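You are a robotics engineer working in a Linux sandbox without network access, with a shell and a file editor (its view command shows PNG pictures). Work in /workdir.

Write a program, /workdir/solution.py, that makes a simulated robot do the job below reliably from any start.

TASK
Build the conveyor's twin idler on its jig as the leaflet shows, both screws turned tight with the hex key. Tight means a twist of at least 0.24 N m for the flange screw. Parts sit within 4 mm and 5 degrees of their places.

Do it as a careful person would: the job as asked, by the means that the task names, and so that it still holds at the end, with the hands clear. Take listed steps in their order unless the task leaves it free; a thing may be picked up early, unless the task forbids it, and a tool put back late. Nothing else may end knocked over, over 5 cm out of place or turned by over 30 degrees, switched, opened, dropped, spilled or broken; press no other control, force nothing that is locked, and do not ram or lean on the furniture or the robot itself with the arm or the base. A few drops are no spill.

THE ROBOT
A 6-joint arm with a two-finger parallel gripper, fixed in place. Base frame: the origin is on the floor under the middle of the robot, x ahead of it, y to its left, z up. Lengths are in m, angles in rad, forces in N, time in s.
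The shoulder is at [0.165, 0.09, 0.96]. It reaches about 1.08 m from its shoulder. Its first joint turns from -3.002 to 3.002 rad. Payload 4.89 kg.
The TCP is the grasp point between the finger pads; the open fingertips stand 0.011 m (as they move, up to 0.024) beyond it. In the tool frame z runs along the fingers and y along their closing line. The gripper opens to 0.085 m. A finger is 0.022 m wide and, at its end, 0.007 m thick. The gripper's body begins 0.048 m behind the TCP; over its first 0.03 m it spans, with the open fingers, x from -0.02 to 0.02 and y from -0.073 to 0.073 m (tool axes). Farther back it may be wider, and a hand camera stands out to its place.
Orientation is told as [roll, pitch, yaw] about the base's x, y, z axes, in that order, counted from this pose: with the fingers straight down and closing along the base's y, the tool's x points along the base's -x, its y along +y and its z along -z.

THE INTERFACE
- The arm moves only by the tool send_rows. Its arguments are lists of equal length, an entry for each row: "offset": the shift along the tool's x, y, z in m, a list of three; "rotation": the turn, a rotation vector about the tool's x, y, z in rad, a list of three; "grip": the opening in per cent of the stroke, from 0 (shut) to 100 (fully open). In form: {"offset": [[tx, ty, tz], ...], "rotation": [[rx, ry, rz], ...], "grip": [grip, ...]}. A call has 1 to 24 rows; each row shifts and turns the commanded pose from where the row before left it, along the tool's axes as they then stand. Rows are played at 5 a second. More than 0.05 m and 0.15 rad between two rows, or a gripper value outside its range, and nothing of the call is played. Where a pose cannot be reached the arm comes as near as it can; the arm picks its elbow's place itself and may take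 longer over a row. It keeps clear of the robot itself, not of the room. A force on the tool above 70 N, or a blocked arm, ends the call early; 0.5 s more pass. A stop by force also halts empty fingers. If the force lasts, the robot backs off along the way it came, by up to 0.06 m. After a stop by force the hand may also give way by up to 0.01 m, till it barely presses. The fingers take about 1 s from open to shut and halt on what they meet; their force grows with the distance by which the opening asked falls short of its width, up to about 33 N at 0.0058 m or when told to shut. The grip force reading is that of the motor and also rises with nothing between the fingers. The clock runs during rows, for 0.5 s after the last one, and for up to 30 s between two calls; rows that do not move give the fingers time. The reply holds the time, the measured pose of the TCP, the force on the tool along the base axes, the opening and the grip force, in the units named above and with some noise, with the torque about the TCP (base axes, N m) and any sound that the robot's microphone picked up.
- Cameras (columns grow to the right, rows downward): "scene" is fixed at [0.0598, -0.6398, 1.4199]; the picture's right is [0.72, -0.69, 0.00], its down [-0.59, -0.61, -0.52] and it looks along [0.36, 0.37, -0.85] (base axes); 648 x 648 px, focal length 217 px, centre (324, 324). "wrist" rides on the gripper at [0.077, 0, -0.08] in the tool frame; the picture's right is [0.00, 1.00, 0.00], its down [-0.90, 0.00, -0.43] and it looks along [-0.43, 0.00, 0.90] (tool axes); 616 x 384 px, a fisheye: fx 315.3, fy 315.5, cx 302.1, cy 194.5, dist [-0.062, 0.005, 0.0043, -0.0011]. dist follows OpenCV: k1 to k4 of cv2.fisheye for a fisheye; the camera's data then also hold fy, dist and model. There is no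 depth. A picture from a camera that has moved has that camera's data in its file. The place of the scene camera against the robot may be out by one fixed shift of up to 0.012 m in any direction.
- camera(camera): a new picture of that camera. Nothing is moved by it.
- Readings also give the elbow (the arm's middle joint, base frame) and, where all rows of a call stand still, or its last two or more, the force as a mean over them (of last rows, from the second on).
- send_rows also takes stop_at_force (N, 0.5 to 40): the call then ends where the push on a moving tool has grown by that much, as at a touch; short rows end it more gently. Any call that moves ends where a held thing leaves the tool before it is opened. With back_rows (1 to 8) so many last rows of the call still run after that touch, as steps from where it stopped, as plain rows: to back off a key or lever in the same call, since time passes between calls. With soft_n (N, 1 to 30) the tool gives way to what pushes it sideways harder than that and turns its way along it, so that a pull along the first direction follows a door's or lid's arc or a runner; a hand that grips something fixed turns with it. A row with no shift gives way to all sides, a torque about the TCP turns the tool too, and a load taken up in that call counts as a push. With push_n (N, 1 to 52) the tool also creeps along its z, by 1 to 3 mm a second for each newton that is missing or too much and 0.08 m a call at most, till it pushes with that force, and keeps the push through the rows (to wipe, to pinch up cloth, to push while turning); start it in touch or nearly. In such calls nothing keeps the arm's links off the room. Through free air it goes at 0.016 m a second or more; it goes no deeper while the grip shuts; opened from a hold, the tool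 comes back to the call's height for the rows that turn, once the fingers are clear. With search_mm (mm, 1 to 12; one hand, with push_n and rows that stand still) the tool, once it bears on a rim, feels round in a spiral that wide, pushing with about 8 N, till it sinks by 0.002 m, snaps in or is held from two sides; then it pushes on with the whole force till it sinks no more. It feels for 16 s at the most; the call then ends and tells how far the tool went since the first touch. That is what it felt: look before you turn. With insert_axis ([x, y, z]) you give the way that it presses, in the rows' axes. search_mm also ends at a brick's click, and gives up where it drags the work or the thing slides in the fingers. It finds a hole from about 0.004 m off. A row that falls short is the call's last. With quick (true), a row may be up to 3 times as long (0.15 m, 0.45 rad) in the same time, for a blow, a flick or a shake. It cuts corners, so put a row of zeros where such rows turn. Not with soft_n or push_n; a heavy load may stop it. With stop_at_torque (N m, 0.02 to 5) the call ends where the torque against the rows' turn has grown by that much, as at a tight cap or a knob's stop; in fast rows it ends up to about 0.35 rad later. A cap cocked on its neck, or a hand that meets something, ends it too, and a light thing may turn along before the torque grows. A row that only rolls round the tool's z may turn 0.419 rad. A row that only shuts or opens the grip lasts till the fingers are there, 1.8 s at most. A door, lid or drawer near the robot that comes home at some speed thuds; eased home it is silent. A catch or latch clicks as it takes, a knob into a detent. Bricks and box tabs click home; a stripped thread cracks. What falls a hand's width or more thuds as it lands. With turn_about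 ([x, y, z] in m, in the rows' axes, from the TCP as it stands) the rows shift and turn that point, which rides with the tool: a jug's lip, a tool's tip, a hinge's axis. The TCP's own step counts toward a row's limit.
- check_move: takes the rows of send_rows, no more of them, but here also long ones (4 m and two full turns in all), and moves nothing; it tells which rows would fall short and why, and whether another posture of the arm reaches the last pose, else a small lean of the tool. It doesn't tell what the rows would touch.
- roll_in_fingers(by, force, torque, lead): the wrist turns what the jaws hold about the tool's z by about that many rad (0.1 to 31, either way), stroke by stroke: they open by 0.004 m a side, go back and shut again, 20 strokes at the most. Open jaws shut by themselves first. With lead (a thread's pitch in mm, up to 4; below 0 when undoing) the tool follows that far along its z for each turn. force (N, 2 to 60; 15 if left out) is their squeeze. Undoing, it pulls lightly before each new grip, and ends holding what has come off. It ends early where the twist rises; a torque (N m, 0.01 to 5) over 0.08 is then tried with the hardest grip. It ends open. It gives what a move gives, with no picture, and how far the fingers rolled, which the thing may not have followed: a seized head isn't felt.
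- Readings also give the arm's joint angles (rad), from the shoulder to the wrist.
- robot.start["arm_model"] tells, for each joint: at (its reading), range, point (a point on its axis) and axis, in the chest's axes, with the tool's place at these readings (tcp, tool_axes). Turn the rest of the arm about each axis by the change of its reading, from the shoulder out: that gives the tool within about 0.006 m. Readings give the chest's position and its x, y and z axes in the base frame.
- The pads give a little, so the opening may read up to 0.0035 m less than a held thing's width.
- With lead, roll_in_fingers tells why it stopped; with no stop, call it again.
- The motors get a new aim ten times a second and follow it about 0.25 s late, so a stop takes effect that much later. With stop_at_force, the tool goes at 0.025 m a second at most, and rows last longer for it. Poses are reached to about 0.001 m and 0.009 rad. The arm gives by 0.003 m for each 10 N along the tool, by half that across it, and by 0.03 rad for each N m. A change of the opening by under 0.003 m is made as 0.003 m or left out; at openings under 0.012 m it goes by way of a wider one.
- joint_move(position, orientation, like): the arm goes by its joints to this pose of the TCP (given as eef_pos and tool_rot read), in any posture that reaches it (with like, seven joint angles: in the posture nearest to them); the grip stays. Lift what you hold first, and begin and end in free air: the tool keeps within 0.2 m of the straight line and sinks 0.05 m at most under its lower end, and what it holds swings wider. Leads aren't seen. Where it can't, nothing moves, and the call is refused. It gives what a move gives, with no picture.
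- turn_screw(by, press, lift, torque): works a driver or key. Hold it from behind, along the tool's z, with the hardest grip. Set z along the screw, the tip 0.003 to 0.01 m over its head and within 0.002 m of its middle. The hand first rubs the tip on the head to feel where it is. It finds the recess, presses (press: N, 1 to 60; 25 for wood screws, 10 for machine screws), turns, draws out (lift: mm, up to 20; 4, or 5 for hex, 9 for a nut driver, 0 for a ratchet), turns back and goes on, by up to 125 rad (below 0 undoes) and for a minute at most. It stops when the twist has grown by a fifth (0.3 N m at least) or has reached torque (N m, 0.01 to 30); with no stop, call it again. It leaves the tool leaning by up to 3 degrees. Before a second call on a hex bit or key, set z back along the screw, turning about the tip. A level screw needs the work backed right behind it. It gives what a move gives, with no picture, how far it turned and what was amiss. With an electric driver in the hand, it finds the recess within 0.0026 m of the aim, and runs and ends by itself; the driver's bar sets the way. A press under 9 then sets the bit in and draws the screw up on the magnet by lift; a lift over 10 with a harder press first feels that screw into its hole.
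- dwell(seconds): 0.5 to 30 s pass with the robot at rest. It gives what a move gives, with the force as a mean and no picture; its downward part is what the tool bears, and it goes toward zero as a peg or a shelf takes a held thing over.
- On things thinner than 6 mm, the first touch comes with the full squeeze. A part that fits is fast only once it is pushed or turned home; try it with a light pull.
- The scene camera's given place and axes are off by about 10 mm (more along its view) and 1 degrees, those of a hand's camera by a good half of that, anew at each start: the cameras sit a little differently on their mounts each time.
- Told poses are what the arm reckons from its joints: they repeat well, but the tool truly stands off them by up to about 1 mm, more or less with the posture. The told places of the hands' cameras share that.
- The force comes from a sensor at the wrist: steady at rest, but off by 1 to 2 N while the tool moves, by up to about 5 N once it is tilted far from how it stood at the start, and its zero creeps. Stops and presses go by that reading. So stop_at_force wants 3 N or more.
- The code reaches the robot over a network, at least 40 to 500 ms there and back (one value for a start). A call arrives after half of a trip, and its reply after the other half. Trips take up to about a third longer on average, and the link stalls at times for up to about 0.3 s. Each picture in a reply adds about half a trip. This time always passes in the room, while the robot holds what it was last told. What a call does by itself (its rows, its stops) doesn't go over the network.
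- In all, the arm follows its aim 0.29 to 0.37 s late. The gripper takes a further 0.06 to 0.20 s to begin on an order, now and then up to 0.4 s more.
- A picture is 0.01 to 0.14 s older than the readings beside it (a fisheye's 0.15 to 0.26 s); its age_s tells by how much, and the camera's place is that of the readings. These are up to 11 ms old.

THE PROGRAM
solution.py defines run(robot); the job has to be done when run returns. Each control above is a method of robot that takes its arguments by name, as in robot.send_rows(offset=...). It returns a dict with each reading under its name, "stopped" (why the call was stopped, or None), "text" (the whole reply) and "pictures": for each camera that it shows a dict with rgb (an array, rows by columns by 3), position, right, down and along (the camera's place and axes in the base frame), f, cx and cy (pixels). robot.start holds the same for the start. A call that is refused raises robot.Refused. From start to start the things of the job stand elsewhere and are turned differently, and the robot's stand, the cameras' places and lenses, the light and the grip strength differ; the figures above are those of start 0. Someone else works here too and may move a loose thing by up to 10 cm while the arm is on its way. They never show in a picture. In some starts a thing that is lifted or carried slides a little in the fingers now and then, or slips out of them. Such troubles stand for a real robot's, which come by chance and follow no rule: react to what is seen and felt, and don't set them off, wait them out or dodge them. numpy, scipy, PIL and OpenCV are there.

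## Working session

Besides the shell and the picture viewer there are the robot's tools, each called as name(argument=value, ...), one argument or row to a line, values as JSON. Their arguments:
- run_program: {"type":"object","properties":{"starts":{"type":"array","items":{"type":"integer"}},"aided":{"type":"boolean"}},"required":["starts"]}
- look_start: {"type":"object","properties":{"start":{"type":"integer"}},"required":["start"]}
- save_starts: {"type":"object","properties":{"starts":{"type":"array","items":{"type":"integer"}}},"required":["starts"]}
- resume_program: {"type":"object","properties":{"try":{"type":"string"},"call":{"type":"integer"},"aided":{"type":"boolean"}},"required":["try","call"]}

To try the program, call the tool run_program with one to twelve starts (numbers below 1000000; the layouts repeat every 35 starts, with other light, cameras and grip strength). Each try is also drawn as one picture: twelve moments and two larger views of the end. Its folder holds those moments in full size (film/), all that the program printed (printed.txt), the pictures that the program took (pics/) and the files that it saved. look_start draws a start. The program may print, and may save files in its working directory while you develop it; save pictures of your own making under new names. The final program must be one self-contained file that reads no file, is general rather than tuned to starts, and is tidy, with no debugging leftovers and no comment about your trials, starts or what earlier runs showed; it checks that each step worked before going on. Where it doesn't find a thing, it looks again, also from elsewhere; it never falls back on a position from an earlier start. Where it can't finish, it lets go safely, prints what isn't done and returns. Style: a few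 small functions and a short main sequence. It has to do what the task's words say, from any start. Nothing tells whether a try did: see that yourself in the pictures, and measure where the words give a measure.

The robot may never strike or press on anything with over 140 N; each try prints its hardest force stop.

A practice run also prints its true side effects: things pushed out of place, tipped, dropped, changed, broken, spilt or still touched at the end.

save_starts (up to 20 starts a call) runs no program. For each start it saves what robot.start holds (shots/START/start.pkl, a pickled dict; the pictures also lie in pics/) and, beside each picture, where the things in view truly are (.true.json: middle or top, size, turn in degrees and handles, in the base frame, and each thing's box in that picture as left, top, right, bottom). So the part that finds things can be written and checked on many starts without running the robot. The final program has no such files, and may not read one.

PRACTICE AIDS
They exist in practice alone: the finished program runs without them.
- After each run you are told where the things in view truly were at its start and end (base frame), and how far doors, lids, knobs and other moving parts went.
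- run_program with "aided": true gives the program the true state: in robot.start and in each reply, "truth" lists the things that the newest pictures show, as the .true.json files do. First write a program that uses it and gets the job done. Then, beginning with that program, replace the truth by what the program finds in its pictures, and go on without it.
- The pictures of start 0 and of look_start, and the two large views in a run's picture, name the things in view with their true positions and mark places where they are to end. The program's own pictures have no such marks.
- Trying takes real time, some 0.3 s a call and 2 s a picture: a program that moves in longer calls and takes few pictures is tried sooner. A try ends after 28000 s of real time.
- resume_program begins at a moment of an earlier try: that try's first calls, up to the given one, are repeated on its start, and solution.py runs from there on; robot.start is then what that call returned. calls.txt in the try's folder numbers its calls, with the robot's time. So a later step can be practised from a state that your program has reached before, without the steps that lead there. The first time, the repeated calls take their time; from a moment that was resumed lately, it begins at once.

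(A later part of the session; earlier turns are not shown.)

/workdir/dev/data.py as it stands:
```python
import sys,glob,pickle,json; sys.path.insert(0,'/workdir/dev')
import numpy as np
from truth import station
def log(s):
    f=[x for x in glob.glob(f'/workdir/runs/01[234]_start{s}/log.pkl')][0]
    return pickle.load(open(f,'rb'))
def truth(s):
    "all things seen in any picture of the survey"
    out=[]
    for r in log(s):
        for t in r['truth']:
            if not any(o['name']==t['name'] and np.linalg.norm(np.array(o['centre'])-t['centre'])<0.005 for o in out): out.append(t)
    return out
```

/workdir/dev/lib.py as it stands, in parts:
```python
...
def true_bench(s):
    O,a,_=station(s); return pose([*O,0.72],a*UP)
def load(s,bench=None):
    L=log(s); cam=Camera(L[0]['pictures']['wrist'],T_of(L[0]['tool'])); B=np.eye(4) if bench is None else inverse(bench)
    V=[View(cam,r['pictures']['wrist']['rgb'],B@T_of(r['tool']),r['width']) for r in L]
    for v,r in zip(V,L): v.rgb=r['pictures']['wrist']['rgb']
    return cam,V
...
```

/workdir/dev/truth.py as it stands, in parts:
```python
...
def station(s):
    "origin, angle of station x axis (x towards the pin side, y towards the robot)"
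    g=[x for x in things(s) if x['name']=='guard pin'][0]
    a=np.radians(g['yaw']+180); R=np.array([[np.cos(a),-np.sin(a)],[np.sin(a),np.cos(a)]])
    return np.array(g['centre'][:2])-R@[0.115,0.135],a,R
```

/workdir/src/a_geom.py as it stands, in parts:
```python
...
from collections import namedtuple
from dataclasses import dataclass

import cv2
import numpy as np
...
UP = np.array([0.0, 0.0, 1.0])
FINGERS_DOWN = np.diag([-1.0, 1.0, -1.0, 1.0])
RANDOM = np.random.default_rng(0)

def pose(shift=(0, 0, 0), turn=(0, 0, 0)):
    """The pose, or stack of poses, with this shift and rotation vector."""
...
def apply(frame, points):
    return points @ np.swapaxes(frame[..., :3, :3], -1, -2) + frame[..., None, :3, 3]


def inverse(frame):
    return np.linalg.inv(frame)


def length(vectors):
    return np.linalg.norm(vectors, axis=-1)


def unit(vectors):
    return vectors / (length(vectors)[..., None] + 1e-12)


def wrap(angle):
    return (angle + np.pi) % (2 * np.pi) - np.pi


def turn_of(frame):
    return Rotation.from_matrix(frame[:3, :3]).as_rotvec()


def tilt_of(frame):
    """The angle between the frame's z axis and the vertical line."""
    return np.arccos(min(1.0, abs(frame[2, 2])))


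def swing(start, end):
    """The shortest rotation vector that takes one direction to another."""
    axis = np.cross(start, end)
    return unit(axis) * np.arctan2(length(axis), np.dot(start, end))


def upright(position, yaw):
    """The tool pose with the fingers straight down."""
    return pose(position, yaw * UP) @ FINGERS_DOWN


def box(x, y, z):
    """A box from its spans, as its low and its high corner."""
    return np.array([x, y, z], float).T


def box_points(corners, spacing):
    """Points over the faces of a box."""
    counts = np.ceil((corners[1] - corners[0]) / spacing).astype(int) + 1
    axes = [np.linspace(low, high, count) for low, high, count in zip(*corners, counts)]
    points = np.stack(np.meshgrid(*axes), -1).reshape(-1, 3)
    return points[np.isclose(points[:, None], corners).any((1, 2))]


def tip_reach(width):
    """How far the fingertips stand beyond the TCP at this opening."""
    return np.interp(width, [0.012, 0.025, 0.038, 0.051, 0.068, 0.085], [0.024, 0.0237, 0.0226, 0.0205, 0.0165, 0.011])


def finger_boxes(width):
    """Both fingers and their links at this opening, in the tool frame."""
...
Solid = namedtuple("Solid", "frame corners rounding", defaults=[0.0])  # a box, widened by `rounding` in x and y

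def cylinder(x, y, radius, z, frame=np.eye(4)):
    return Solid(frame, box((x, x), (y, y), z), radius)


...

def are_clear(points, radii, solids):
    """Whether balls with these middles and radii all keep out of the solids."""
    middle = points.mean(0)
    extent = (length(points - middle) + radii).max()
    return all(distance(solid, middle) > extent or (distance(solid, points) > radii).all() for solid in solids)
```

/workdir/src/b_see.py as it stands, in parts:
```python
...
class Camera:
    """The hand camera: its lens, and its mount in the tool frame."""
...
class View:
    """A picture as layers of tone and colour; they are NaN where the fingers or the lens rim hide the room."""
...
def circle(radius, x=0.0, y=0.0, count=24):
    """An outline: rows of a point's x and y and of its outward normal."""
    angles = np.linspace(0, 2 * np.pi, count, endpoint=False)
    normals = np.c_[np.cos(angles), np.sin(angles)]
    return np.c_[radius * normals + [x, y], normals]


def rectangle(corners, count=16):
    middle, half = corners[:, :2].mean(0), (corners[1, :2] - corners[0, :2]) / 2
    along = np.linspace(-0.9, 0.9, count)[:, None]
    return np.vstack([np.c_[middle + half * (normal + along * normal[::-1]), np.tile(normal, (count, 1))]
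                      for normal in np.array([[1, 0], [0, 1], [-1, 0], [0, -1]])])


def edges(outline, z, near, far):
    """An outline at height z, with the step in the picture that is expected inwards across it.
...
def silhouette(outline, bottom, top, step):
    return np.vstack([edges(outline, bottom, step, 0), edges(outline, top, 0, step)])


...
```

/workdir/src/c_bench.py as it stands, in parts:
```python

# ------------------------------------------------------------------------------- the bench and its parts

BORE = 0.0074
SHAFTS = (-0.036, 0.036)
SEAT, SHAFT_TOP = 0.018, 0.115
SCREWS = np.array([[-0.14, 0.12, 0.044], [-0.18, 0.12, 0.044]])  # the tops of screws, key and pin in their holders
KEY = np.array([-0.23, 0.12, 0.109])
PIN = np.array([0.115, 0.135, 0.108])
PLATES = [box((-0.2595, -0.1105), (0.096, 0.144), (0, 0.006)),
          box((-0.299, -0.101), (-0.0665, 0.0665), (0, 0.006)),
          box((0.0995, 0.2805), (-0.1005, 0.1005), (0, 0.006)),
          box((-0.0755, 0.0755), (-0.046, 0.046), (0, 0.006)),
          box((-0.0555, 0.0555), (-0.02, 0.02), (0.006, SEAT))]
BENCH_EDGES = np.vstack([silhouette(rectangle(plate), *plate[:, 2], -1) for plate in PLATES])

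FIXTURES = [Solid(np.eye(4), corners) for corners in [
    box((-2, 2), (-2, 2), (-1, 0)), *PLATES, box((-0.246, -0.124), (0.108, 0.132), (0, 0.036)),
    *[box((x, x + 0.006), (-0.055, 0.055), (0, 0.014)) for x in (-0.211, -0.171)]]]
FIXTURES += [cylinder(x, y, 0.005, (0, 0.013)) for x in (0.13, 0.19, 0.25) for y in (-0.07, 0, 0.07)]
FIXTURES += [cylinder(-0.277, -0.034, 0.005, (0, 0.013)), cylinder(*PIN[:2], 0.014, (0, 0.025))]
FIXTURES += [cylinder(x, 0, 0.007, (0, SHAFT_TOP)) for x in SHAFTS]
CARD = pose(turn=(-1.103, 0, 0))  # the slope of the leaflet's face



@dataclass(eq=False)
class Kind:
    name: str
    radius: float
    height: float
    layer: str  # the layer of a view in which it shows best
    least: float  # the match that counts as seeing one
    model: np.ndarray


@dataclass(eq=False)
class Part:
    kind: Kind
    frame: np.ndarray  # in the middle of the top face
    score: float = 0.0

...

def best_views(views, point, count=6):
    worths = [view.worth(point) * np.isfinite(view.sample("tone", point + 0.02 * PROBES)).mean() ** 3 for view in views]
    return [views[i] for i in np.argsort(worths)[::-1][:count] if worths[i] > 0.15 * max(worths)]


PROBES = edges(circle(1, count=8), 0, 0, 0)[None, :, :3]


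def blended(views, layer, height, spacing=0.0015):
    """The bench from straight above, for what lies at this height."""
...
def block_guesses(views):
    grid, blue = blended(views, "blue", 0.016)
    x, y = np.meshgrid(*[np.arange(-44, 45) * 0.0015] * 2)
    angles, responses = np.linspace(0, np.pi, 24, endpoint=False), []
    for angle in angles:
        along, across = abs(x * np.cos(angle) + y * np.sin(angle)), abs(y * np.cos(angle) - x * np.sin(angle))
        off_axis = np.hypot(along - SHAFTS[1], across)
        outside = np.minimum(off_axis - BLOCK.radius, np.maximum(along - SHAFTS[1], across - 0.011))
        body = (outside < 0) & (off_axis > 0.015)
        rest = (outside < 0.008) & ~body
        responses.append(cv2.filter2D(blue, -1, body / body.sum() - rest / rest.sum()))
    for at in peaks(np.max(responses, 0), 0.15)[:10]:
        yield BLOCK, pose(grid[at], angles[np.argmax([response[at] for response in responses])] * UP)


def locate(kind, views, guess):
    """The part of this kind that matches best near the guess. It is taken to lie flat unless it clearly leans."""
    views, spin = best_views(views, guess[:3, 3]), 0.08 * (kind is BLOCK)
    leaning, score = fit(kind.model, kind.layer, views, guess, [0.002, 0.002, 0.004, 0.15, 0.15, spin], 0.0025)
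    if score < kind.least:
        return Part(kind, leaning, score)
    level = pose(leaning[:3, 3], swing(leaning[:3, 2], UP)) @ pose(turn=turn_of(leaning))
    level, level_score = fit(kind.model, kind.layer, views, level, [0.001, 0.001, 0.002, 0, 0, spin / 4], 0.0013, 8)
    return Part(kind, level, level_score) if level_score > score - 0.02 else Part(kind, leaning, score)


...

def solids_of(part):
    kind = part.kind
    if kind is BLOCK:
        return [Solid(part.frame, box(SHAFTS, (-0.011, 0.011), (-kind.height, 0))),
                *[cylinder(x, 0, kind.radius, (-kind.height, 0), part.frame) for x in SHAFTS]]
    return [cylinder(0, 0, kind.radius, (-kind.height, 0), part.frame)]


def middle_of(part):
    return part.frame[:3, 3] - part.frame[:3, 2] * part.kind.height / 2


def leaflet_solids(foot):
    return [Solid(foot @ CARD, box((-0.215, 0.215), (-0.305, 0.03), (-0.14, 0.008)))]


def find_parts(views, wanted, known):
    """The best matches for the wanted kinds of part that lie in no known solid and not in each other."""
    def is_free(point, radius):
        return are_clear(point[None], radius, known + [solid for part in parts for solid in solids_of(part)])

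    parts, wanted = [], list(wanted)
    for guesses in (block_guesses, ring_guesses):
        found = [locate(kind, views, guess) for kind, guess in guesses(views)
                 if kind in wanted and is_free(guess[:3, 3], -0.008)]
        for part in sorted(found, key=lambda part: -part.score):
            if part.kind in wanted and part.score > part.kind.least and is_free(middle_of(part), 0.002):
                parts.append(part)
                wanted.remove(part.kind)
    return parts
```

View /workdir/pics/look.png

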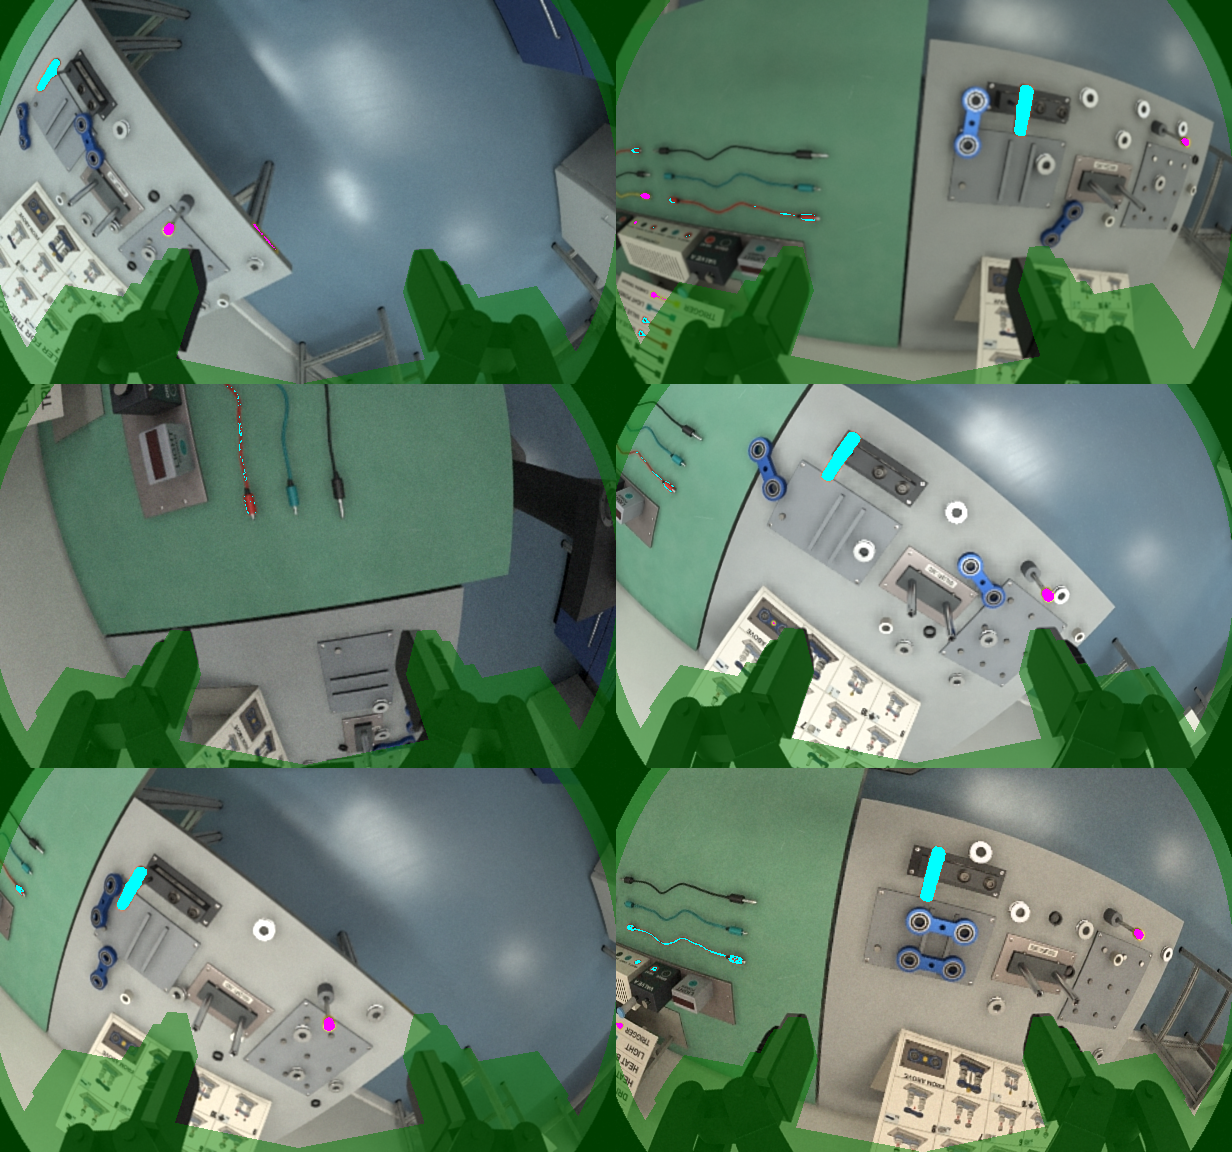

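```bash
cd /workdir; python - <<'E'
s=open('src/c_bench.py').read()
a=s.index('def best_views')
s=s[:a]+'''def patches(view, layer):
    """The rays to the largest patches of a colour, each as long as it takes to sink by 1 m."""
    mask = cv2.morphologyEx((np.nan_to_num(view.layers[layer]) > 0.4).astype(np.uint8), cv2.MORPH_OPEN, np.ones((3, 3)))
    _, _, sizes, middles = cv2.connectedComponentsWithStats(mask)
    rays = [view.rays(middles[i])[0] for i in 1 + np.argsort(-sizes[1:, cv2.CC_STAT_AREA])[:4]]
    return [ray / -ray[2] for ray in rays if ray[2] < -0.2]


def sight_bench(view):
    """The bench's pose, roughly, from the pin's yellow knob and the key's orange handle; None if it is not in view."""
    fits = []
    for knob, handle in product(patches(view, "yellow"), patches(view, "orange")):
        depth = length(PIN - KEY) / length(knob - handle)
        if 0.15 < depth < 0.8:
            turn = swing(PIN - KEY, knob - handle)[2] * UP
            guess = pose(view.frame[:3, 3] + depth * knob, turn) @ pose(0.005 * UP - PIN)
            fits.append(fit(BENCH_EDGES, "tone", [view], guess, [0.005, 0.005, 0.005, 0, 0, 0.02], 0.004))
    frame, score = max(fits, key=lambda found: found[1], default=(None, 0))
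    return frame,score


'''+s[a:]
open('src/c_bench.py','w').write(s)
s=open('src/a_geom.py').read()
s=s.replace("from dataclasses import dataclass\n","from dataclasses import dataclass\nfrom itertools import product\n")
open('src/a_geom.py','w').write(s)
E
cd dev; cat > t_sight.py <<'E'
from lib import *
for s in range(35):
    cam,V=load(s); print(s,end=' ')
    for v in V[:2]:
        F,sc=sight_bench(v)
        if F is None: print('none',end=' ; '); continue
        D=inverse(true_bench(s))@F; print(f'{sc:.2f}',(D[:3,3]*1000).round().astype(int),round(turn_of(D)[2]*1000),end=' ; ')
    print()
E
python t_sight.py
```

```text
0 0.39 [ 0  1 -9] -6 ; 0.41 [ 3  0 -9] -4 ; 
1 0.48 [-6 -1  6] -14 ; 0.47 [-6 -1  2] -18 ; 
2 0.37 [ -7  10 -11] -4 ; 0.34 [ 1 11 -5] -9 ; 
3 0.35 [ -5  -5 -10] -1 ; 0.40 [-3 -6 -8] 1 ; 
4 0.45 [-2 -1 -5] -5 ; 0.39 [-1 -1 -4] -6 ; 
5 0.44 [-1  6  3] -1 ; 0.44 [2 7 2] -1 ; 
6 0.45 [-11   5   0] -5 ; 0.42 [-10   7   2] -7 ; 
7 0.44 [-18   0  -3] -7 ; 0.45 [-19   1  -2] -8 ; 
8 0.42 [-3 -1 10] 1 ; 0.39 [-2  0  9] 3 ; 
9 0.48 [-7 -8  6] 1 ; 0.46 [-7 -9  5] 0 ; 
10 0.41 [ 2 -1  8] 1 ; 0.37 [ 2  0 10] 0 ; 
11 0.39 [5 2 1] 0 ; 0.41 [ 5  1 -1] -1 ; 
12 none ; none ; 
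13 0.44 [ 0  2 -8] 12 ; 0.45 [ 0  3 -7] 9 ; 
14 0.45 [ 6 -2 -4] 0 ; 0.45 [ 7 -2 -4] 0 ; 
15 0.32 [5 0 1] 3 ; 0.35 [5 0 1] 4 ; 
16 0.41 [-2 -6 -8] 1 ; 0.36 [ 3 -5 -9] -1 ; 
17 0.42 [-5 -6 -7] -8 ; none ; 
18 0.48 [-2  2 -2] -6 ; 0.48 [-4  1 -3] -6 ; 
19 0.43 [-2  6  0] -1 ; 0.43 [-4  5 -2] -2 ; 
20 0.48 [-6  3 -1] -4 ; 0.45 [-7  3 -1] -4 ; 
21 0.48 [ 1 -3  3] -3 ; 0.48 [ 1 -3  4] 0 ; 
22 0.51 [-3 -2 -1] -3 ; 0.50 [-2 -3 -1] -3 ; 
23 0.48 [ 2 -1  1] -2 ; 0.44 [ 3 -2 -1] -4 ; 
24 0.46 [ 0 -7 -3] -2 ; 0.49 [-2 -6 -3] 2 ; 
25 none ; 0.45 [-1 -3 -4] 8 ; 
26 0.46 [ 6 -8  4] 6 ; 0.45 [ 5 -7  5] 8 ; 
27 0.47 [-2 -2  4] 0 ; 0.45 [-1 -3  2] -3 ; 
28 0.42 [ 2  1 -1] -9 ; 0.45 [2 0 1] -9 ; 
29 0.41 [ 5 -6 -3] 7 ; 0.39 [ 4 -5 -3] 9 ; 
30 0.42 [-3 -6 -5] 0 ; 0.41 [-3 -6 -5] 0 ; 
31 0.50 [-4  2 -3] -2 ; 0.44 [-5  1 -4] -3 ; 
32 0.43 [-2  3 -4] -8 ; 0.40 [-2  3 -2] -8 ; 
33 none ; 0.39 [2 6 9] -4 ; 
34 0.42 [-6 -4 -6] -5 ; 0.41 [-7 -4 -6] -6 ; 
```

```bash
cd /workdir; cat dev/x2.py | sed -n '/^def run/,$p'; cat runs/009_start18/printed.txt | cut -c1-330 | grep -v '^go' | head -30; ls runs/009_start18 runs/009_start18/pics runs/008_start18/pics
```

```text
def run(robot):
    a=Arm(robot)
    try: work(a,robot)
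    finally: pickle.dump(a.log,open('log.pkl','wb'))
O=np.array([0.325,-0.5375,0.72]); Y=-np.pi/2
def show(a,name):
    r=a.pic()
    for t in r.get('truth',[]):
        if np.linalg.norm(np.array(t['centre'][:2])-a.p[:2])<0.03: print('   truth',name,t)
def brief(r):
    print('   |',' | '.join(l for l in r['text'].split('\n') if not l.startswith(('chest','elbow','joint'))), [k for k in r if k not in ('text',)])
def work(a,robot):
    a.go([0.3,-0.5,1.0],down(Y))
    c=O+[-0.14,0.12,0]
    a.go(c+[0,0,0.18],grip=33); a.go(c+[0,0,0.09]); show(a,'pre')
    a.go(c+[0,0,0.04],step=0.002,stop_at_force=4,hold=0); print('holder top',a.p[2]-0.0235)
    a.go(c+[0,0,0.061]); a.go(grip=0,hold=0); brief(a.last)
    a.go(c+[0,0,0.18]); show(a,'held')
    S=O+[-0.036,0,0]
    a.go(S+[0,0,0.18]); a.go(S+[0,0,0.157]); show(a,'over')
    a.go(S+[0,0,0.13],step=0.001,stop_at_force=5,hold=0); brief(a.last); show(a,'in')
    r=a.note(robot.roll_in_fingers(by=6.3,force=15,torque=0.05,lead=1.25)); brief(r); show(a,'rolled')
    a.grip=33
    a.go(S+[0,0,0.20],down(Y)); show(a,'left')
    K=O+[-0.23,0.12,0]
    a.go(K+[0,0,0.2],grip=40); a.go(K+[0,0,0.16]); show(a,'key')
    a.go(K+[0,0,0.108]); a.go(grip=0,hold=0); brief(a.last)
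    a.go(K+[0,0,0.26]); show(a,'key held')
    a.go(S+[0,0,0.26]); a.go(S+[0,0,0.108-0.004+0.115+0.02+0.004]); show(a,'key over')
    r=a.note(robot.turn_screw(by=60,press=10,lift=5,torque=0.5)); brief(r); show(a,'turned')
   truth pre {'name': 'flange screw', 'centre': [0.185, -0.418, 0.754], 'size': [0.021, 0.021, 0.02], 'yaw': -180.0, 'tilt': 0, 'foot_top_z': [0.744, 0.764]}
holder top 0.756
   | clock: 12.8 | eef_pos: [0.1844, -0.417, 0.7825] | tool_rot: [0.002, 0.0, -1.567] | wrist_force: [0.5, 1.4, 4.9] | mean force: [0.17, 0.89, 3.33] | torque: [0.01, 0.04, -0.02] | width: 0.0112 | gripper_force: 26.3 ['stopped', 'clock', 'eef_pos', 'tool_rot', 'wrist_force', 'mean force', 'torque', 'width', 'gripper_force', 'jo
   truth held {'name': 'flange screw', 'centre': [0.185, -0.419, 0.87], 'size': [0.021, 0.021, 0.02], 'yaw': -180.0, 'tilt': 0, 'foot_top_z': [0.86, 0.88]}
   truth over {'name': 'flange screw', 'centre': [0.288, -0.539, 0.85], 'size': [0.021, 0.021, 0.02], 'yaw': -180.0, 'tilt': 0, 'foot_top_z': [0.84, 0.86]}
   | clock: 19.8 | eef_pos: [0.289, -0.5376, 0.8696] | tool_rot: [0.002, 0.0, -1.567] | wrist_force: [0.2, 0.3, -0.2] | torque: [0.0, -0.04, 0.03] | width: 0.0115 | gripper_force: 26.2 | stopped in row 10: the force on the tool changed by as much as was asked; the commanded pose now lies on the row's line, as far along as the to
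   truth in {'name': 'flange screw', 'centre': [0.289, -0.538, 0.841], 'size': [0.021, 0.021, 0.02], 'yaw': 180.0, 'tilt': 0, 'foot_top_z': [0.831, 0.851]}
   | clock: 49.5 | eef_pos: [0.289, -0.5379, 0.8688] | tool_rot: [0.005, -0.002, -1.588] | wrist_force: [-0.2, 0.0, -0.1] | mean force: [-0.08, -0.05, -0.36] | torque: [0.01, -0.02, -0.01] | width: 0.0187 | gripper_force: 0.1 | fingers rolled: 6.301 | strokes: 4 ['stopped', 'clock', 'eef_pos', 'tool_rot', 'wrist_force', 'mean fo
   truth rolled {'name': 'flange screw', 'centre': [0.289, -0.538, 0.84], 'size': [0.021, 0.021, 0.02], 'yaw': 179.0, 'tilt': 0, 'foot_top_z': [0.83, 0.85]}
   truth left {'name': 'flange screw', 'centre': [0.289, -0.538, 0.84], 'size': [0.021, 0.021, 0.02], 'yaw': 179.0, 'tilt': 0, 'foot_top_z': [0.83, 0.85]}
   truth key {'name': 't-handle hex key', 'centre': [0.095, -0.418, 0.776], 'size': [0.07, 0.016, 0.105], 'yaw': -90.0, 'tilt': 0, 'foot_top_z': [0.724, 0.829]}
   | clock: 56.9 | eef_pos: [0.0956, -0.4174, 0.8275] | tool_rot: [-0.004, 0.0, -1.567] | wrist_force: [0.2, -0.1, 0.0] | mean force: [0.35, 0.02, -0.02] | torque: [0.0, 0.03, 0.0] | width: 0.016 | gripper_force: 26.0 ['stopped', 'clock', 'eef_pos', 'tool_rot', 'wrist_force', 'mean force', 'torque', 'width', 'gripper_force', 'jo
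   truth key held {'name': 't-handle hex key', 'centre': [0.094, -0.417, 0.929], 'size': [0.07, 0.016, 0.105], 'yaw': -90.0, 'tilt': 0, 'foot_top_z': [0.877, 0.982]}
   truth key over {'name': 'flange screw', 'centre': [0.289, -0.538, 0.84], 'size': [0.021, 0.021, 0.02], 'yaw': 179.0, 'tilt': 0, 'foot_top_z': [0.83, 0.85]}
   truth key over {'name': 't-handle hex key', 'centre': [0.288, -0.538, 0.913], 'size': [0.07, 0.016, 0.105], 'yaw': -90.0, 'tilt': 0, 'foot_top_z': [0.86, 0.965]}
   | clock: 123.2 | eef_pos: [0.2895, -0.5375, 0.9555] | tool_rot: [0.005, -0.003, 2.531] | wrist_force: [0.2, 0.7, -1.0] | torque: [-0.09, 0.02, -0.01] | width: 0.016 | gripper_force: 25.7 | turned: 6.475 ['stopped', 'clock', 'eef_pos', 'tool_rot', 'wrist_force', 'torque', 'width', 'gripper_force', 'joint angles', 'elbow', 'che
   truth turned {'name': 'flange screw', 'centre': [0.289, -0.538, 0.838], 'size': [0.021, 0.021, 0.02], 'yaw': 0.0, 'tilt': 0, 'foot_top_z': [0.828, 0.848]}
   truth turned {'name': 't-handle hex key', 'centre': [0.289, -0.538, 0.901], 'size': [0.07, 0.016, 0.105], 'yaw': 145.0, 'tilt': 0, 'foot_top_z': [0.849, 0.954]}
runs/008_start18/pics:
000_scene.json
000_scene.png
000_wrist.json
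000_wrist.png
006_wrist.json
006_wrist.png
011_wrist.json
011_wrist.png
014_wrist.json
014_wrist.png
017_wrist.json
017_wrist.png
034_wrist.json
034_wrist.png
035_scene.json
035_scene.png
038_wrist.json
038_wrist.png
043_wrist.json
043_wrist.png
048_wrist.json
048_wrist.png
051_wrist.json
051_wrist.png
054_wrist.json
054_wrist.png
071_wrist.json
071_wrist.png
072_scene.json
072_scene.png
075_wrist.json
075_wrist.png

runs/009_start18:
calls.txt
film
film.png
log.pkl
pics
printed.txt
solution.py

runs/009_start18/pics:
000_scene.json
000_scene.png
000_wrist.json
000_wrist.png
005_wrist.json
005_wrist.png
011_wrist.json
011_wrist.png
015_wrist.json
015_wrist.png
017_wrist.json
017_wrist.png
020_wrist.json
020_wrist.png
022_wrist.json
022_wrist.png
025_wrist.json
025_wrist.png
030_wrist.json
030_wrist.png
034_wrist.json
034_wrist.png
037_wrist.json
037_wrist.png
```

```bash
cd /workdir; python - <<'E'
s=open('src/a_geom.py').read()
s=s.replace('''def turn_of(frame):
    return Rotation.from_matrix(frame[:3, :3]).as_rotvec()''','''def turn_of(frame):
    return Rotation.from_matrix(frame[..., :3, :3]).as_rotvec()''')
s=s.replace('''def cylinder(x, y, radius, z, frame=np.eye(4)):
    return Solid(frame, box((x, x), (y, y), z), radius)
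''','''def slab(x, y, z):
    return Solid(np.eye(4), box(x, y, z))


def cylinder(radius, z, x=0.0, y=0.0):
    return Solid(np.eye(4), box((x, x), (y, y), z), radius)
''')
s=s.replace('''def are_clear(points, radii, solids):
    """Whether balls with these middles and radii all keep out of the solids."""
    middle = points.mean(0)''','''def are_clear(points, radii, solids):
    """Whether balls with these middles and radii all keep out of the solids."""
    points = np.reshape(points, (-1, 3))
    middle = points.mean(0)''')
open('src/a_geom.py','w').write(s)

s=open('src/c_bench.py').read()
a=s.index('def patches')
head='''
# ------------------------------------------------------------------------------- the bench and its parts

SHAFTS = (-0.036, 0.036)
SEAT, SHAFT_TOP = 0.018, 0.115
SCREW_TOPS = np.array([[-0.14, 0.12, 0.044], [-0.18, 0.12, 0.044]])  # screws, key and pin stand in holders
KEY_TOP = np.array([-0.23, 0.12, 0.109])
PIN_TOP = np.array([0.115, 0.135, 0.108])
PLATES = [slab((-0.2595, -0.1105), (0.096, 0.144), (0, 0.006)),
          slab((-0.299, -0.101), (-0.0665, 0.0665), (0, 0.006)),
          slab((0.0995, 0.2805), (-0.1005, 0.1005), (0, 0.006)),
          slab((-0.0755, 0.0755), (-0.046, 0.046), (0, 0.006)),
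          slab((-0.0555, 0.0555), (-0.02, 0.02), (0.006, SEAT))]
FIXTURES = [slab((-2, 2), (-2, 2), (-1, 0)), *PLATES,
            slab((-0.246, -0.124), (0.108, 0.132), (0, 0.036)),
            cylinder(0.014, (0, 0.025), *PIN_TOP[:2]),
            cylinder(0.005, (0, 0.013), -0.277, -0.034),
            *[cylinder(0.005, (0, 0.013), x, y) for x in (0.13, 0.19, 0.25) for y in (-0.07, 0, 0.07)],
            *[slab((x, x + 0.006), (-0.055, 0.055), (0, 0.014)) for x in (-0.211, -0.171)],
            *[cylinder(0.007, (0, SHAFT_TOP), x) for x in SHAFTS]]
BENCH_EDGES = np.vstack([silhouette(rectangle(plate.corners), *plate.corners[:, 2], -1) for plate in PLATES])
CARD = pose(turn=(-1.103, 0, 0))  # the slope of the leaflet's face


@dataclass(eq=False)
class Kind:
    """A kind of thing. Its frame is in the middle of its top face, and the fingers close along its y."""
    name: str
    width: float  # where it is gripped
    height: float  # of the piece that is gripped
    shape: list
    model: np.ndarray = None  # its edges, and the layer of a view that shows them
    layer: str = "tone"

    @property
    def depth(self):
        return -min(solid.corners[0, 2] for solid in self.shape)

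    @property
    def yaws(self):
        """The turns about its axis that make no difference."""
        return np.linspace(0, 2 * np.pi, 2 if np.ptp(self.shape[0].corners[:, 0]) else 24, endpoint=False)

    @property
    def points(self):
        return np.vstack([box_points(solid.corners, 0.01) + solid.rounding * way
                          for solid in self.shape for way in (RING if solid.rounding else RING[:1])])


@dataclass(eq=False)
class Part:
    kind: Kind
    frame: np.ndarray
    score: float = 1.0

    @property
    def solids(self):
        return [solid._replace(frame=self.frame) for solid in self.kind.shape]

    @property
    def middle(self):
        return self.frame[:3, 3] - self.frame[:3, 2] * self.kind.height / 2


def block_edges():
    lobes = np.vstack([circle(0.0208, x) for x in SHAFTS])
    lobes = lobes[(abs(lobes[:, 0]) > 0.036) | (abs(lobes[:, 1]) > 0.013)]
    waist = rectangle(box((-0.016, 0.016), (-0.0112, 0.0112), (0, 0)), 5)
    races = [edges(circle(0.0164, x), 0, -1, -1) for x in SHAFTS]
    return np.vstack([silhouette(np.vstack([lobes, waist[waist[:, 2] == 0]]), -0.0125, -0.0005, 1), *races])


def white_ring_edges(bore, rim, far_step):
    return np.vstack([edges(circle(bore), 0, -1, 0), edges(circle(bore), -0.0015, 0, -1),
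                      edges(circle(rim), -0.001, 1, far_step)])


BLOCK = Kind("bearing block", 0.022, 0.014,
             [slab(SHAFTS, (-0.011, 0.011), (-0.014, 0)), *[cylinder(0.021, (-0.014, 0), x) for x in SHAFTS]],
             block_edges(), "blue")
PULLEY = Kind("pulley", 0.035, 0.013, [cylinder(0.0175, (-0.013, 0))],
              np.vstack([white_ring_edges(0.0081, 0.0166, 0.5), edges(circle(0.0166), -0.011, 0.4, 0)]))
LONG = Kind("long spacer", 0.024, 0.02, [cylinder(0.012, (-0.02, 0))], white_ring_edges(0.0075, 0.0119, 1))
SHORT = Kind("short spacer", 0.024, 0.009, [cylinder(0.012, (-0.009, 0))],
             np.vstack([silhouette(circle(0.0121), -0.008, -0.0005, -1), edges(circle(0.007), -0.0075, 0, 0.7)]))
SCREW = Kind("flange screw", 0.012, 0.006,
             [cylinder(0.006, (-0.006, 0)), cylinder(0.0105, (-0.008, -0.006)), cylinder(0.004, (-0.02, -0.008))])
KEY = Kind("hex key", 0.016, 0.016, [slab((-0.035, 0.035), (-0.008, 0.008), (-0.016, 0)), cylinder(0.003, (-0.105, 0))])
PIN = Kind("guard pin", 0.018, 0.016, [cylinder(0.009, (-0.016, 0)), cylinder(0.004, (-0.108, 0))])
SEEN = 0.42  # the match that counts as seeing a part


'''
s=head+s[a:]
s=s.replace("length(PIN - KEY)","length(PIN_TOP - KEY_TOP)").replace("swing(PIN - KEY,","swing(PIN_TOP - KEY_TOP,").replace("0.005 * UP - PIN)","0.005 * UP - PIN_TOP)")
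s=s.replace("    return frame,score\n","    return frame if score > 0.25 else None\n")
s=s.replace('''

PROBES = edges(circle(1, count=8), 0, 0, 0)[None, :, :3]
''','').replace("point + 0.02 * PROBES","point + 0.02 * RING[None]")
s=s.replace("off_axis - BLOCK.radius","off_axis - 0.021").replace("score < kind.least","score < SEEN").replace("part.kind.least","SEEN")
a=s.index('def solids_of'); b=s.index('def leaflet_solids'); s=s[:a]+s[b:]
s=s.replace("solids_of(part)","part.solids").replace("middle_of(part)","part.middle").replace("are_clear(point[None],","are_clear(point,")
open('src/c_bench.py','w').write(s)
s=open('src/a_geom.py').read()
s=s.replace("RANDOM = ","RING = np.array([[np.cos(angle), np.sin(angle), 0] for angle in np.arange(12) * np.pi / 6])\nRANDOM = ")
open('src/a_geom.py','w').write(s)
E
cat > src/d_arm.py <<'E'


# ------------------------------------------------------------------------------------------ the arm

SHOULDER = np.array([[0.06, 0.0, 0.96]])  # where the first two joint axes meet, in the base frame
UPPER_ARM, FOREARM, STROKE = 0.425, 0.392, 0.085
Posture = namedtuple("Posture", "heading roll stretch links")


class Setback(Exception):
    """A step did not come off."""


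@cache
def hand_balls(opening, closed, margin):
    """Middles and radii of balls that cover the hand, in the tool frame, with the fingers at both these widths."""
    pieces = [(box_points(box((0.06, 0.095), (-0.02, 0.02), (-0.125, -0.065)), 0.01), 0.008 + margin),
              (np.outer(np.linspace(-0.125, -0.24, 6), UP), 0.05 + margin)]
    for width in {opening, closed}:
        for corners in finger_boxes(width):
            if corners[1, 2] > -0.015:
                corners[:, 0] += [-margin, margin]
                corners[:, 1] += margin * np.sign(corners[:, 1]) * (abs(corners[:, 1]) > opening / 2)
                pieces.append((box_points(corners, 0.005), 0.0))
            else:
                pieces.append((box_points(corners, 0.011), 0.002 + margin))
    return np.vstack([points for points, _ in pieces]), np.hstack([[radius] * len(points) for points, radius in pieces])


class Arm:
    """Moves the tool between poses in the bench frame."""

    def __init__(self, robot):
        self.robot, self.bench, self.opening, self.reply = robot, np.eye(4), STROKE, robot.start
        self.camera = Camera(robot.start["pictures"]["wrist"], self.tool)

    @property
    def tool(self):
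        turn = Rotation.from_euler("xyz", self.reply["tool_rot"]).as_rotvec()
        return inverse(self.bench) @ pose(self.reply["eef_pos"], turn) @ FINGERS_DOWN

    @property
    def shoulder(self):
        return apply(inverse(self.bench), SHOULDER)[0]

    def posture(self, tool):
        """How the arm stands at this pose, with points along its links from the wrist to the elbow."""
        shoulder, wrist = self.shoulder, tool[:3, 3] - 0.242 * tool[:3, 2]
        x, y, _ = wrist - shoulder
        heading = np.arctan2(y, x) - np.arcsin(min(1, 0.134 / np.hypot(x, y)))
        side = np.array([-np.sin(heading), np.cos(heading), 0])
        out = unit(np.cross(tool[:3, 2], side))
        joints = wrist - np.array([0 * out, 0.1 * out, 0.1 * out + 0.134 * side])
        stretch, way = length(joints[2] - shoulder), unit(joints[2] - shoulder)
        along = (UPPER_ARM ** 2 - FOREARM ** 2 + stretch ** 2) / (2 * stretch)
        elbow = shoulder + along * way + np.sqrt(max(0, UPPER_ARM ** 2 - along ** 2)) * np.cross(way, side)
        links = np.linspace(joints, np.vstack([joints[1:], elbow]), 9).reshape(-1, 3)
        return Posture(heading, np.arctan2(out @ tool[:3, 1], -out @ tool[:3, 0]), stretch, links)

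    def can_stand(self, tool):
        posture = self.posture(tool)
        return 0.22 < posture.stretch < 0.808 and abs(posture.roll) < 2.8

    def can_go(self, *targets):
        """Asks the robot, which also knows where the arm would meet its own body."""
        poses = np.vstack([self.path(start, end, 0.045) for start, end in zip((self.tool, *targets), targets)])
        rows = self.rows(poses[np.linspace(0, len(poses) - 1, min(len(poses), 25)).round().astype(int)])
        return "fall short" not in self.robot.check_move(**rows)["text"]

    def lean_and_yaw(self, tool):
        """The tool's orientation as a yaw, counted the way the wrist can roll, followed by a lean."""
        lean, posture = swing(-UP, tool[:3, 2]), self.posture(tool)
        yaw, near = turn_of(pose(turn=-lean) @ tool @ FINGERS_DOWN)[2], posture.heading - posture.roll
        return lean + (near + wrap(yaw - near)) * UP

    def path(self, start, end, step):
        first, last = (np.r_[tool[:3, 3], self.lean_and_yaw(tool)] for tool in (start, end))
        count = int(max(length((last - first)[:3]) / step, length((last - first)[3:]) / 0.14)) + 1
        ways = np.linspace(first, last, count + 1)
        return pose(ways[:, :3], ways[:, 3:] * (1 - UP)) @ pose(turn=ways[:, 3:] * UP) @ FINGERS_DOWN

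    def rows(self, poses):
        steps = inverse(poses[:-1]) @ poses[1:]
        return {"offset": steps[:, :3, 3].tolist(), "rotation": turn_of(steps).tolist(),
                "grip": [100 * self.opening / STROKE] * len(steps)}

    def send(self, poses, **options):
        """Plays the poses; tells whether something stopped the tool on its way."""
        for first in range(0, len(poses) - 1, 24):
            self.reply = self.robot.send_rows(**self.rows(poses[first:first + 25]), **options)
            if self.reply["stopped"]:
                return True
        return False

    def move(self, target, step=0.045):
        """Goes through free air and comes to rest at the target."""
        for _ in range(3):
            poses = self.path(self.tool, target, step)
            if self.send(np.vstack([poses, poses[-1:]])):
                raise Setback(f"the arm was stopped: {self.reply['stopped']}")
            miss = inverse(target) @ self.tool
            if length(miss[:3, 3]) < 0.0015 and length(turn_of(miss)) < 0.015:
                return
        if length(miss[:3, 3]) > 0.005:
            raise Setback("the arm fell short")

    def feel(self, target, step=0.002, force=6):
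        """Goes slowly towards the target; tells whether it touched something."""
        return self.send(self.path(self.tool, target, step), stop_at_force=force)

    def grip(self, opening):
        """Sets the fingers and gives the width that they reach."""
        self.opening = min(opening, STROKE)
        self.send(np.array([self.tool] * 2))
        return self.reply["width"]

    def look(self):
        picture = self.robot.camera(camera="wrist")["pictures"]["wrist"]
        return View(self.camera, picture["rgb"], self.tool, self.reply["width"])
E
sed -i 's/^from itertools import product/from functools import cache\nfrom itertools import product/' src/a_geom.py; python --version
```

```text
Python 3.13.15
```

```bash
cd /workdir; cat > src/e_cell.py <<'E'


# --------------------------------------------------------------------------------- finding and planning

FITS = ((0.004, 0.016, 0.0), (0.002, 0.012, 0.25), (0.0007, 0.007, 0.7))  # room round the fingers, slack, cost
LIFT = 0.035
Grasp = namedtuple("Grasp", "part tool opening")


def raised(tool, by):
    return pose(by * UP) @ tool


def backed(tool, height):
    """The tool drawn back along its fingers till it is at least this high."""
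    return tool @ pose(max(0, height - tool[2, 3]) / tool[2, 2] * UP)


def lifted(grasp):
    return pose(LIFT * grasp.part.frame[:3, 2]) @ grasp.tool


def holds(part, shoulder):
    """All ways to hold the part, as (cost, room round the fingers, grasp). Deep, roomy and straight is cheap."""
    kind = part.kind
    pitches = [0.0] if kind.model is None else np.linspace(-0.9, 0.9, 13)
    gaps = [gap for gap in (0.0007, 0.0025, 0.0045, 0.007) if gap < kind.height - 0.004]
    yaw, pitch, gap = np.array(list(product(kind.yaws, pitches, gaps))).T
    corner = 0.011 * np.clip(pitch / 0.6, -1, 1)
    tip = gap + (0.011 - abs(corner)) * abs(np.sin(pitch)) - kind.height
    tools = (part.frame @ upright(np.outer(tip, UP), yaw[:, None]) @ pose(turn=np.outer(pitch, [0, 1, 0]))
             @ pose(np.outer(corner, [1, 0, 0]) - tip_reach(kind.width) * UP))
    costs = (abs(pitch) + 0.6 * (abs(pitch) > 0.2) + 2.5 * gap / kind.height + 0.5 * np.arccos(-tools[:, 2, 2] * 0.999)
             - 0.1 * tools[:, :3, 0] @ unit(shoulder - part.middle))
    return [(cost + extra, margin, Grasp(part, tool, kind.width + slack))
            for cost, tool in zip(costs, tools) for margin, slack, extra in FITS]


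class Cell:
    """What is known of the bench and of the thing in the hand, and the free ways between them."""

    def __init__(self, arm):
        self.arm, self.views, self.leaflet, self.loose, self.held = arm, [], [], [], None
        self.screws = [Part(SCREW, pose(top)) for top in SCREW_TOPS]
        self.key, self.pin = Part(KEY, pose(KEY_TOP, np.pi / 2 * UP)), Part(PIN, pose(PIN_TOP))
        self.standing = [*self.screws, self.key, self.pin]

    def solids(self, without=None):
        things = [part for part in self.loose + self.standing if part is not without]
        return FIXTURES + self.leaflet + [solid for part in things for solid in part.solids]

    def has_room(self, tools, margin, *widths):
        """Whether the arm can stand at all these poses without touching anything."""
        solids, (points, radii) = self.solids(), hand_balls(max(widths), min(widths), margin)
        return all(self.arm.can_stand(tool) for tool in tools) and all(
            are_clear(apply(tool, points), radii, solids) and are_clear(self.arm.posture(tool).links, 0.055, solids)
            for tool in tools)

    def can_carry(self, load, tools, margin, without=None):
        points, solids = apply(load.frame, load.kind.points), self.solids(without)
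        return all(are_clear(apply(tool, points), margin, solids) for tool in tools)

    def travel(self, target):
        """Draws back, goes across at the lowest free height and comes in to the target."""
        arm = self.arm
        width = self.held.kind.width if self.held else max(arm.opening, 0.012)
        for height in np.arange(0.06, 0.4, 0.02):
            way = arm.path(backed(arm.tool, height), backed(target, height), 0.02)
            if self.has_room(way, 0.008, width) and (not self.held or self.can_carry(self.held, way, 0.005)):
                for stop in (way[0], way[-1], target):
                    if not np.allclose(stop, arm.tool, atol=0.0015):
                        arm.move(stop)
                return
        raise Setback("there is no free way for the arm")

    def plan_grasp(self, parts):
        """The cheapest grasp on any of these parts that has room, also on the way in and out; None if none has."""
        options = [option for part in parts for option in holds(part, self.arm.shoulder)]
        for _, margin, grasp in sorted(options, key=lambda option: option[0]):
            part, tool, opening = grasp
            if not self.has_room([tool], margin, opening, part.kind.width + 0.001):
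                continue
            way_out = [backed(lifted(grasp), height) for height in (0, 0.08, 0.1, 0.12, 0.14, 0.16)]
            if (self.has_room(way_out, margin, opening)
                    and self.can_carry(Part(part.kind, inverse(tool) @ part.frame), way_out, 0.001, part)
                    and self.arm.can_go(way_out[-1], way_out[0], tool)):
                return grasp
        return None
E
python - <<'E'
s=open('/workdir/src/a_geom.py').read()
open('/workdir/src/a_geom.py','w').write(s)
E
cat >> dev/lib.py <<'E'
KINDS={k.name:k for k in (BLOCK,PULLEY,LONG,SHORT)}
class Fake:
    def __init__(s,st): s.start=pickle.load(open(f'/workdir/shots/{st}/start.pkl','rb'))
def fake_cell(s):
    arm=Arm(Fake(s)); arm.bench=true_bench(s); a=station(s)[1]
    arm.can_go=lambda *T: all(wrap(arm.posture(t).heading+a)>-1.93 for t in T)
    c=Cell(arm); foot,P=pickle.load(open(f'/workdir/cache/parts{s}.pkl','rb'))
    c.leaflet=leaflet_solids(foot); c.loose=[Part(KINDS[n],F,sc) for n,F,sc in P]; return c
E
cd dev; cat > t_plan.py <<'E'
from lib import *
for s in range(int(sys.argv[1]),35,2):
    c=fake_cell(s); t0=time.time(); out=[]
    for p in c.loose:
        if length(np.maximum(abs(p.middle[:2])-[0.036,0],0))<0.09 and not are_clear(apply(p.frame,p.kind.points),0,[Solid(np.eye(4),box(SHAFTS,(0,0),(0.017,0.2)),0.024)]): out.append('ZONE-'+p.kind.name[:5])
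    for k in [BLOCK,PULLEY,PULLEY,SHORT,SHORT,PULLEY,PULLEY,LONG,LONG,PULLEY,PULLEY,BLOCK]:
        g=c.plan_grasp([p for p in c.loose if p.kind is k])
        if g is None:
            p=[p for p in c.loose if p.kind is k][0]; d=p.middle-c.arm.shoulder
            out.append(f'NONE {k.name[:5]} {p.middle.round(3)} t{np.degrees(tilt_of(p.frame)):.0f} r{np.hypot(*d[:2]):.2f} y{np.degrees(np.arccos(abs(unit(d[:2])@p.frame[:2,0]))):.0f}'); c.loose.remove(p); continue
        H=inverse(g.tool)@g.part.frame; pitch=np.degrees(tilt_of(H)); sl=round((g.opening-k.width)*1000)
        tips=apply(inverse(H),np.array([[x,0,tip_reach(k.width)] for x in (-0.011,0.011)])); gap=(tips[:,2].min()+k.height)*1000
        if pitch>1 or sl<16 or gap>1: out.append(f'{k.name[:5]}:p{pitch:.0f}s{sl}g{gap:.0f}')
        c.loose.remove(g.part)
    print(s,f'{time.time()-t0:.0f}s',' '.join(out),flush=True)
E
export OMP_NUM_THREADS=1 OPENBLAS_NUM_THREADS=1; (python t_plan.py 0 > /tmp/a & python t_plan.py 1 >/tmp/b; wait); cat /tmp/a /tmp/b | sort -n
```

```text
0 1s short:p9s12g1 long :p9s16g1 pulle:p17s16g1 pulle:p17s16g1
1 1s pulle:p0s12g1 pulle:p17s16g1 beari:p0s7g7
2 2s ZONE-pulle pulle:p9s16g1 long :p43s7g7 pulle:p9s12g1 pulle:p26s16g2 beari:p9s16g1
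3 1s short:p26s12g1 long :p9s16g1 pulle:p9s16g1 beari:p34s16g1
4 1s short:p26s16g1 pulle:p9s16g1 pulle:p26s16g3 beari:p9s16g1
5 1s short:p9s16g1 long :p9s16g2 long :p17s16g1 pulle:p9s16g1
6 1s short:p43s12g1 long :p9s16g1 pulle:p9s16g1 pulle:p17s16g1 beari:p9s16g1
7 3s ZONE-pulle ZONE-pulle short:p9s12g1 short:p26s12g3 long :p9s16g1 pulle:p9s7g1 pulle:p17s16g7
8 1s long :p9s16g1 pulle:p17s16g1
9 2s short:p9s12g1 pulle:p9s16g1 long :p26s16g1 pulle:p9s16g1 pulle:p26s12g1
10 2s ZONE-beari short:p9s7g1 long :p9s16g1 pulle:p9s16g1 pulle:p52s16g3 beari:p9s16g1
11 1s ZONE-pulle short:p9s12g2 pulle:p9s16g1 long :p17s16g2 pulle:p26s16g1 pulle:p26s16g3
12 1s short:p17s16g1 pulle:p9s16g1 long :p34s16g3 long :p43s16g3 pulle:p17s12g1 pulle:p17s12g1
13 1s pulle:p9s16g1 short:p0s16g3 pulle:p0s12g1 pulle:p0s16g3 long :p9s16g4 pulle:p0s16g3 pulle:p34s12g3 beari:p9s16g1
14 2s beari:p0s7g1 short:p9s16g1 long :p9s12g1 long :p26s16g3 pulle:p9s16g1 pulle:p9s12g1 NONE beari [ 0.1   -0.038  0.017] t3 r0.85 y4
15 3s beari:p0s16g5 short:p9s16g1 short:p9s12g1 pulle:p9s16g1 pulle:p26s16g1 long :p9s16g1 long :p17s16g1 pulle:p34s16g2 NONE pulle [ 0.33  -0.142  0.007] t0 r1.04 y44 NONE beari [-0.081 -0.002  0.014] t0 r0.68 y18
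16 1s pulle:p9s16g1 long :p9s16g1 pulle:p9s16g1 pulle:p26s16g3
17 1s short:p9s12g3 short:p17s16g1 long :p9s16g1 long :p9s16g1 pulle:p9s16g1 pulle:p34s12g1 beari:p0s12g1
18 1s short:p9s16g1 pulle:p9s16g1
19 1s beari:p9s16g1 pulle:p9s16g1 pulle:p9s12g1 beari:p26s7g1
20 1s short:p17s16g1 beari:p34s16g4
21 1s short:p0s16g3 pulle:p9s16g1 long :p9s16g1 long :p9s16g1 pulle:p9s16g1 pulle:p34s16g3 beari:p9s16g1
22 1s short:p9s16g1 short:p34s16g1 long :p43s16g1 pulle:p9s16g1 pulle:p17s16g1 beari:p9s16g1
23 1s pulle:p9s16g1 beari:p9s16g1
24 1s NONE short [ 0.313 -0.156  0.004] t0 r1.04 y55 long :p9s16g4 long :p17s16g2 pulle:p9s12g1
25 1s short:p9s16g1 pulle:p0s7g1 pulle:p17s12g1 pulle:p17s12g1
26 1s short:p26s12g1 long :p9s16g1 pulle:p9s12g1 pulle:p9s12g1 beari:p0s12g2
27 1s pulle:p9s16g1 long :p9s16g1 pulle:p9s16g1 pulle:p17s16g1 beari:p9s12g1
28 1s long :p9s16g1 pulle:p0s16g2
29 1s pulle:p9s16g1 pulle:p9s16g1 pulle:p9s16g1 pulle:p0s16g3 NONE pulle [ 0.241 -0.259  0.006] t0 r1.01 y57 beari:p9s16g1
30 1s short:p9s16g1 pulle:p9s16g1 pulle:p9s16g1
31 1s short:p34s12g1 pulle:p9s12g1 pulle:p26s12g1
32 1s long :p34s16g1 pulle:p9s16g1 pulle:p17s16g1
33 1s pulle:p9s16g1 long :p17s16g1 pulle:p9s16g1 pulle:p9s16g1
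34 1s short:p9s16g1 short:p17s16g1 pulle:p9s16g1 long :p17s16g3 pulle:p0s16g3 pulle:p26s16g2 beari:p9s16g1
```

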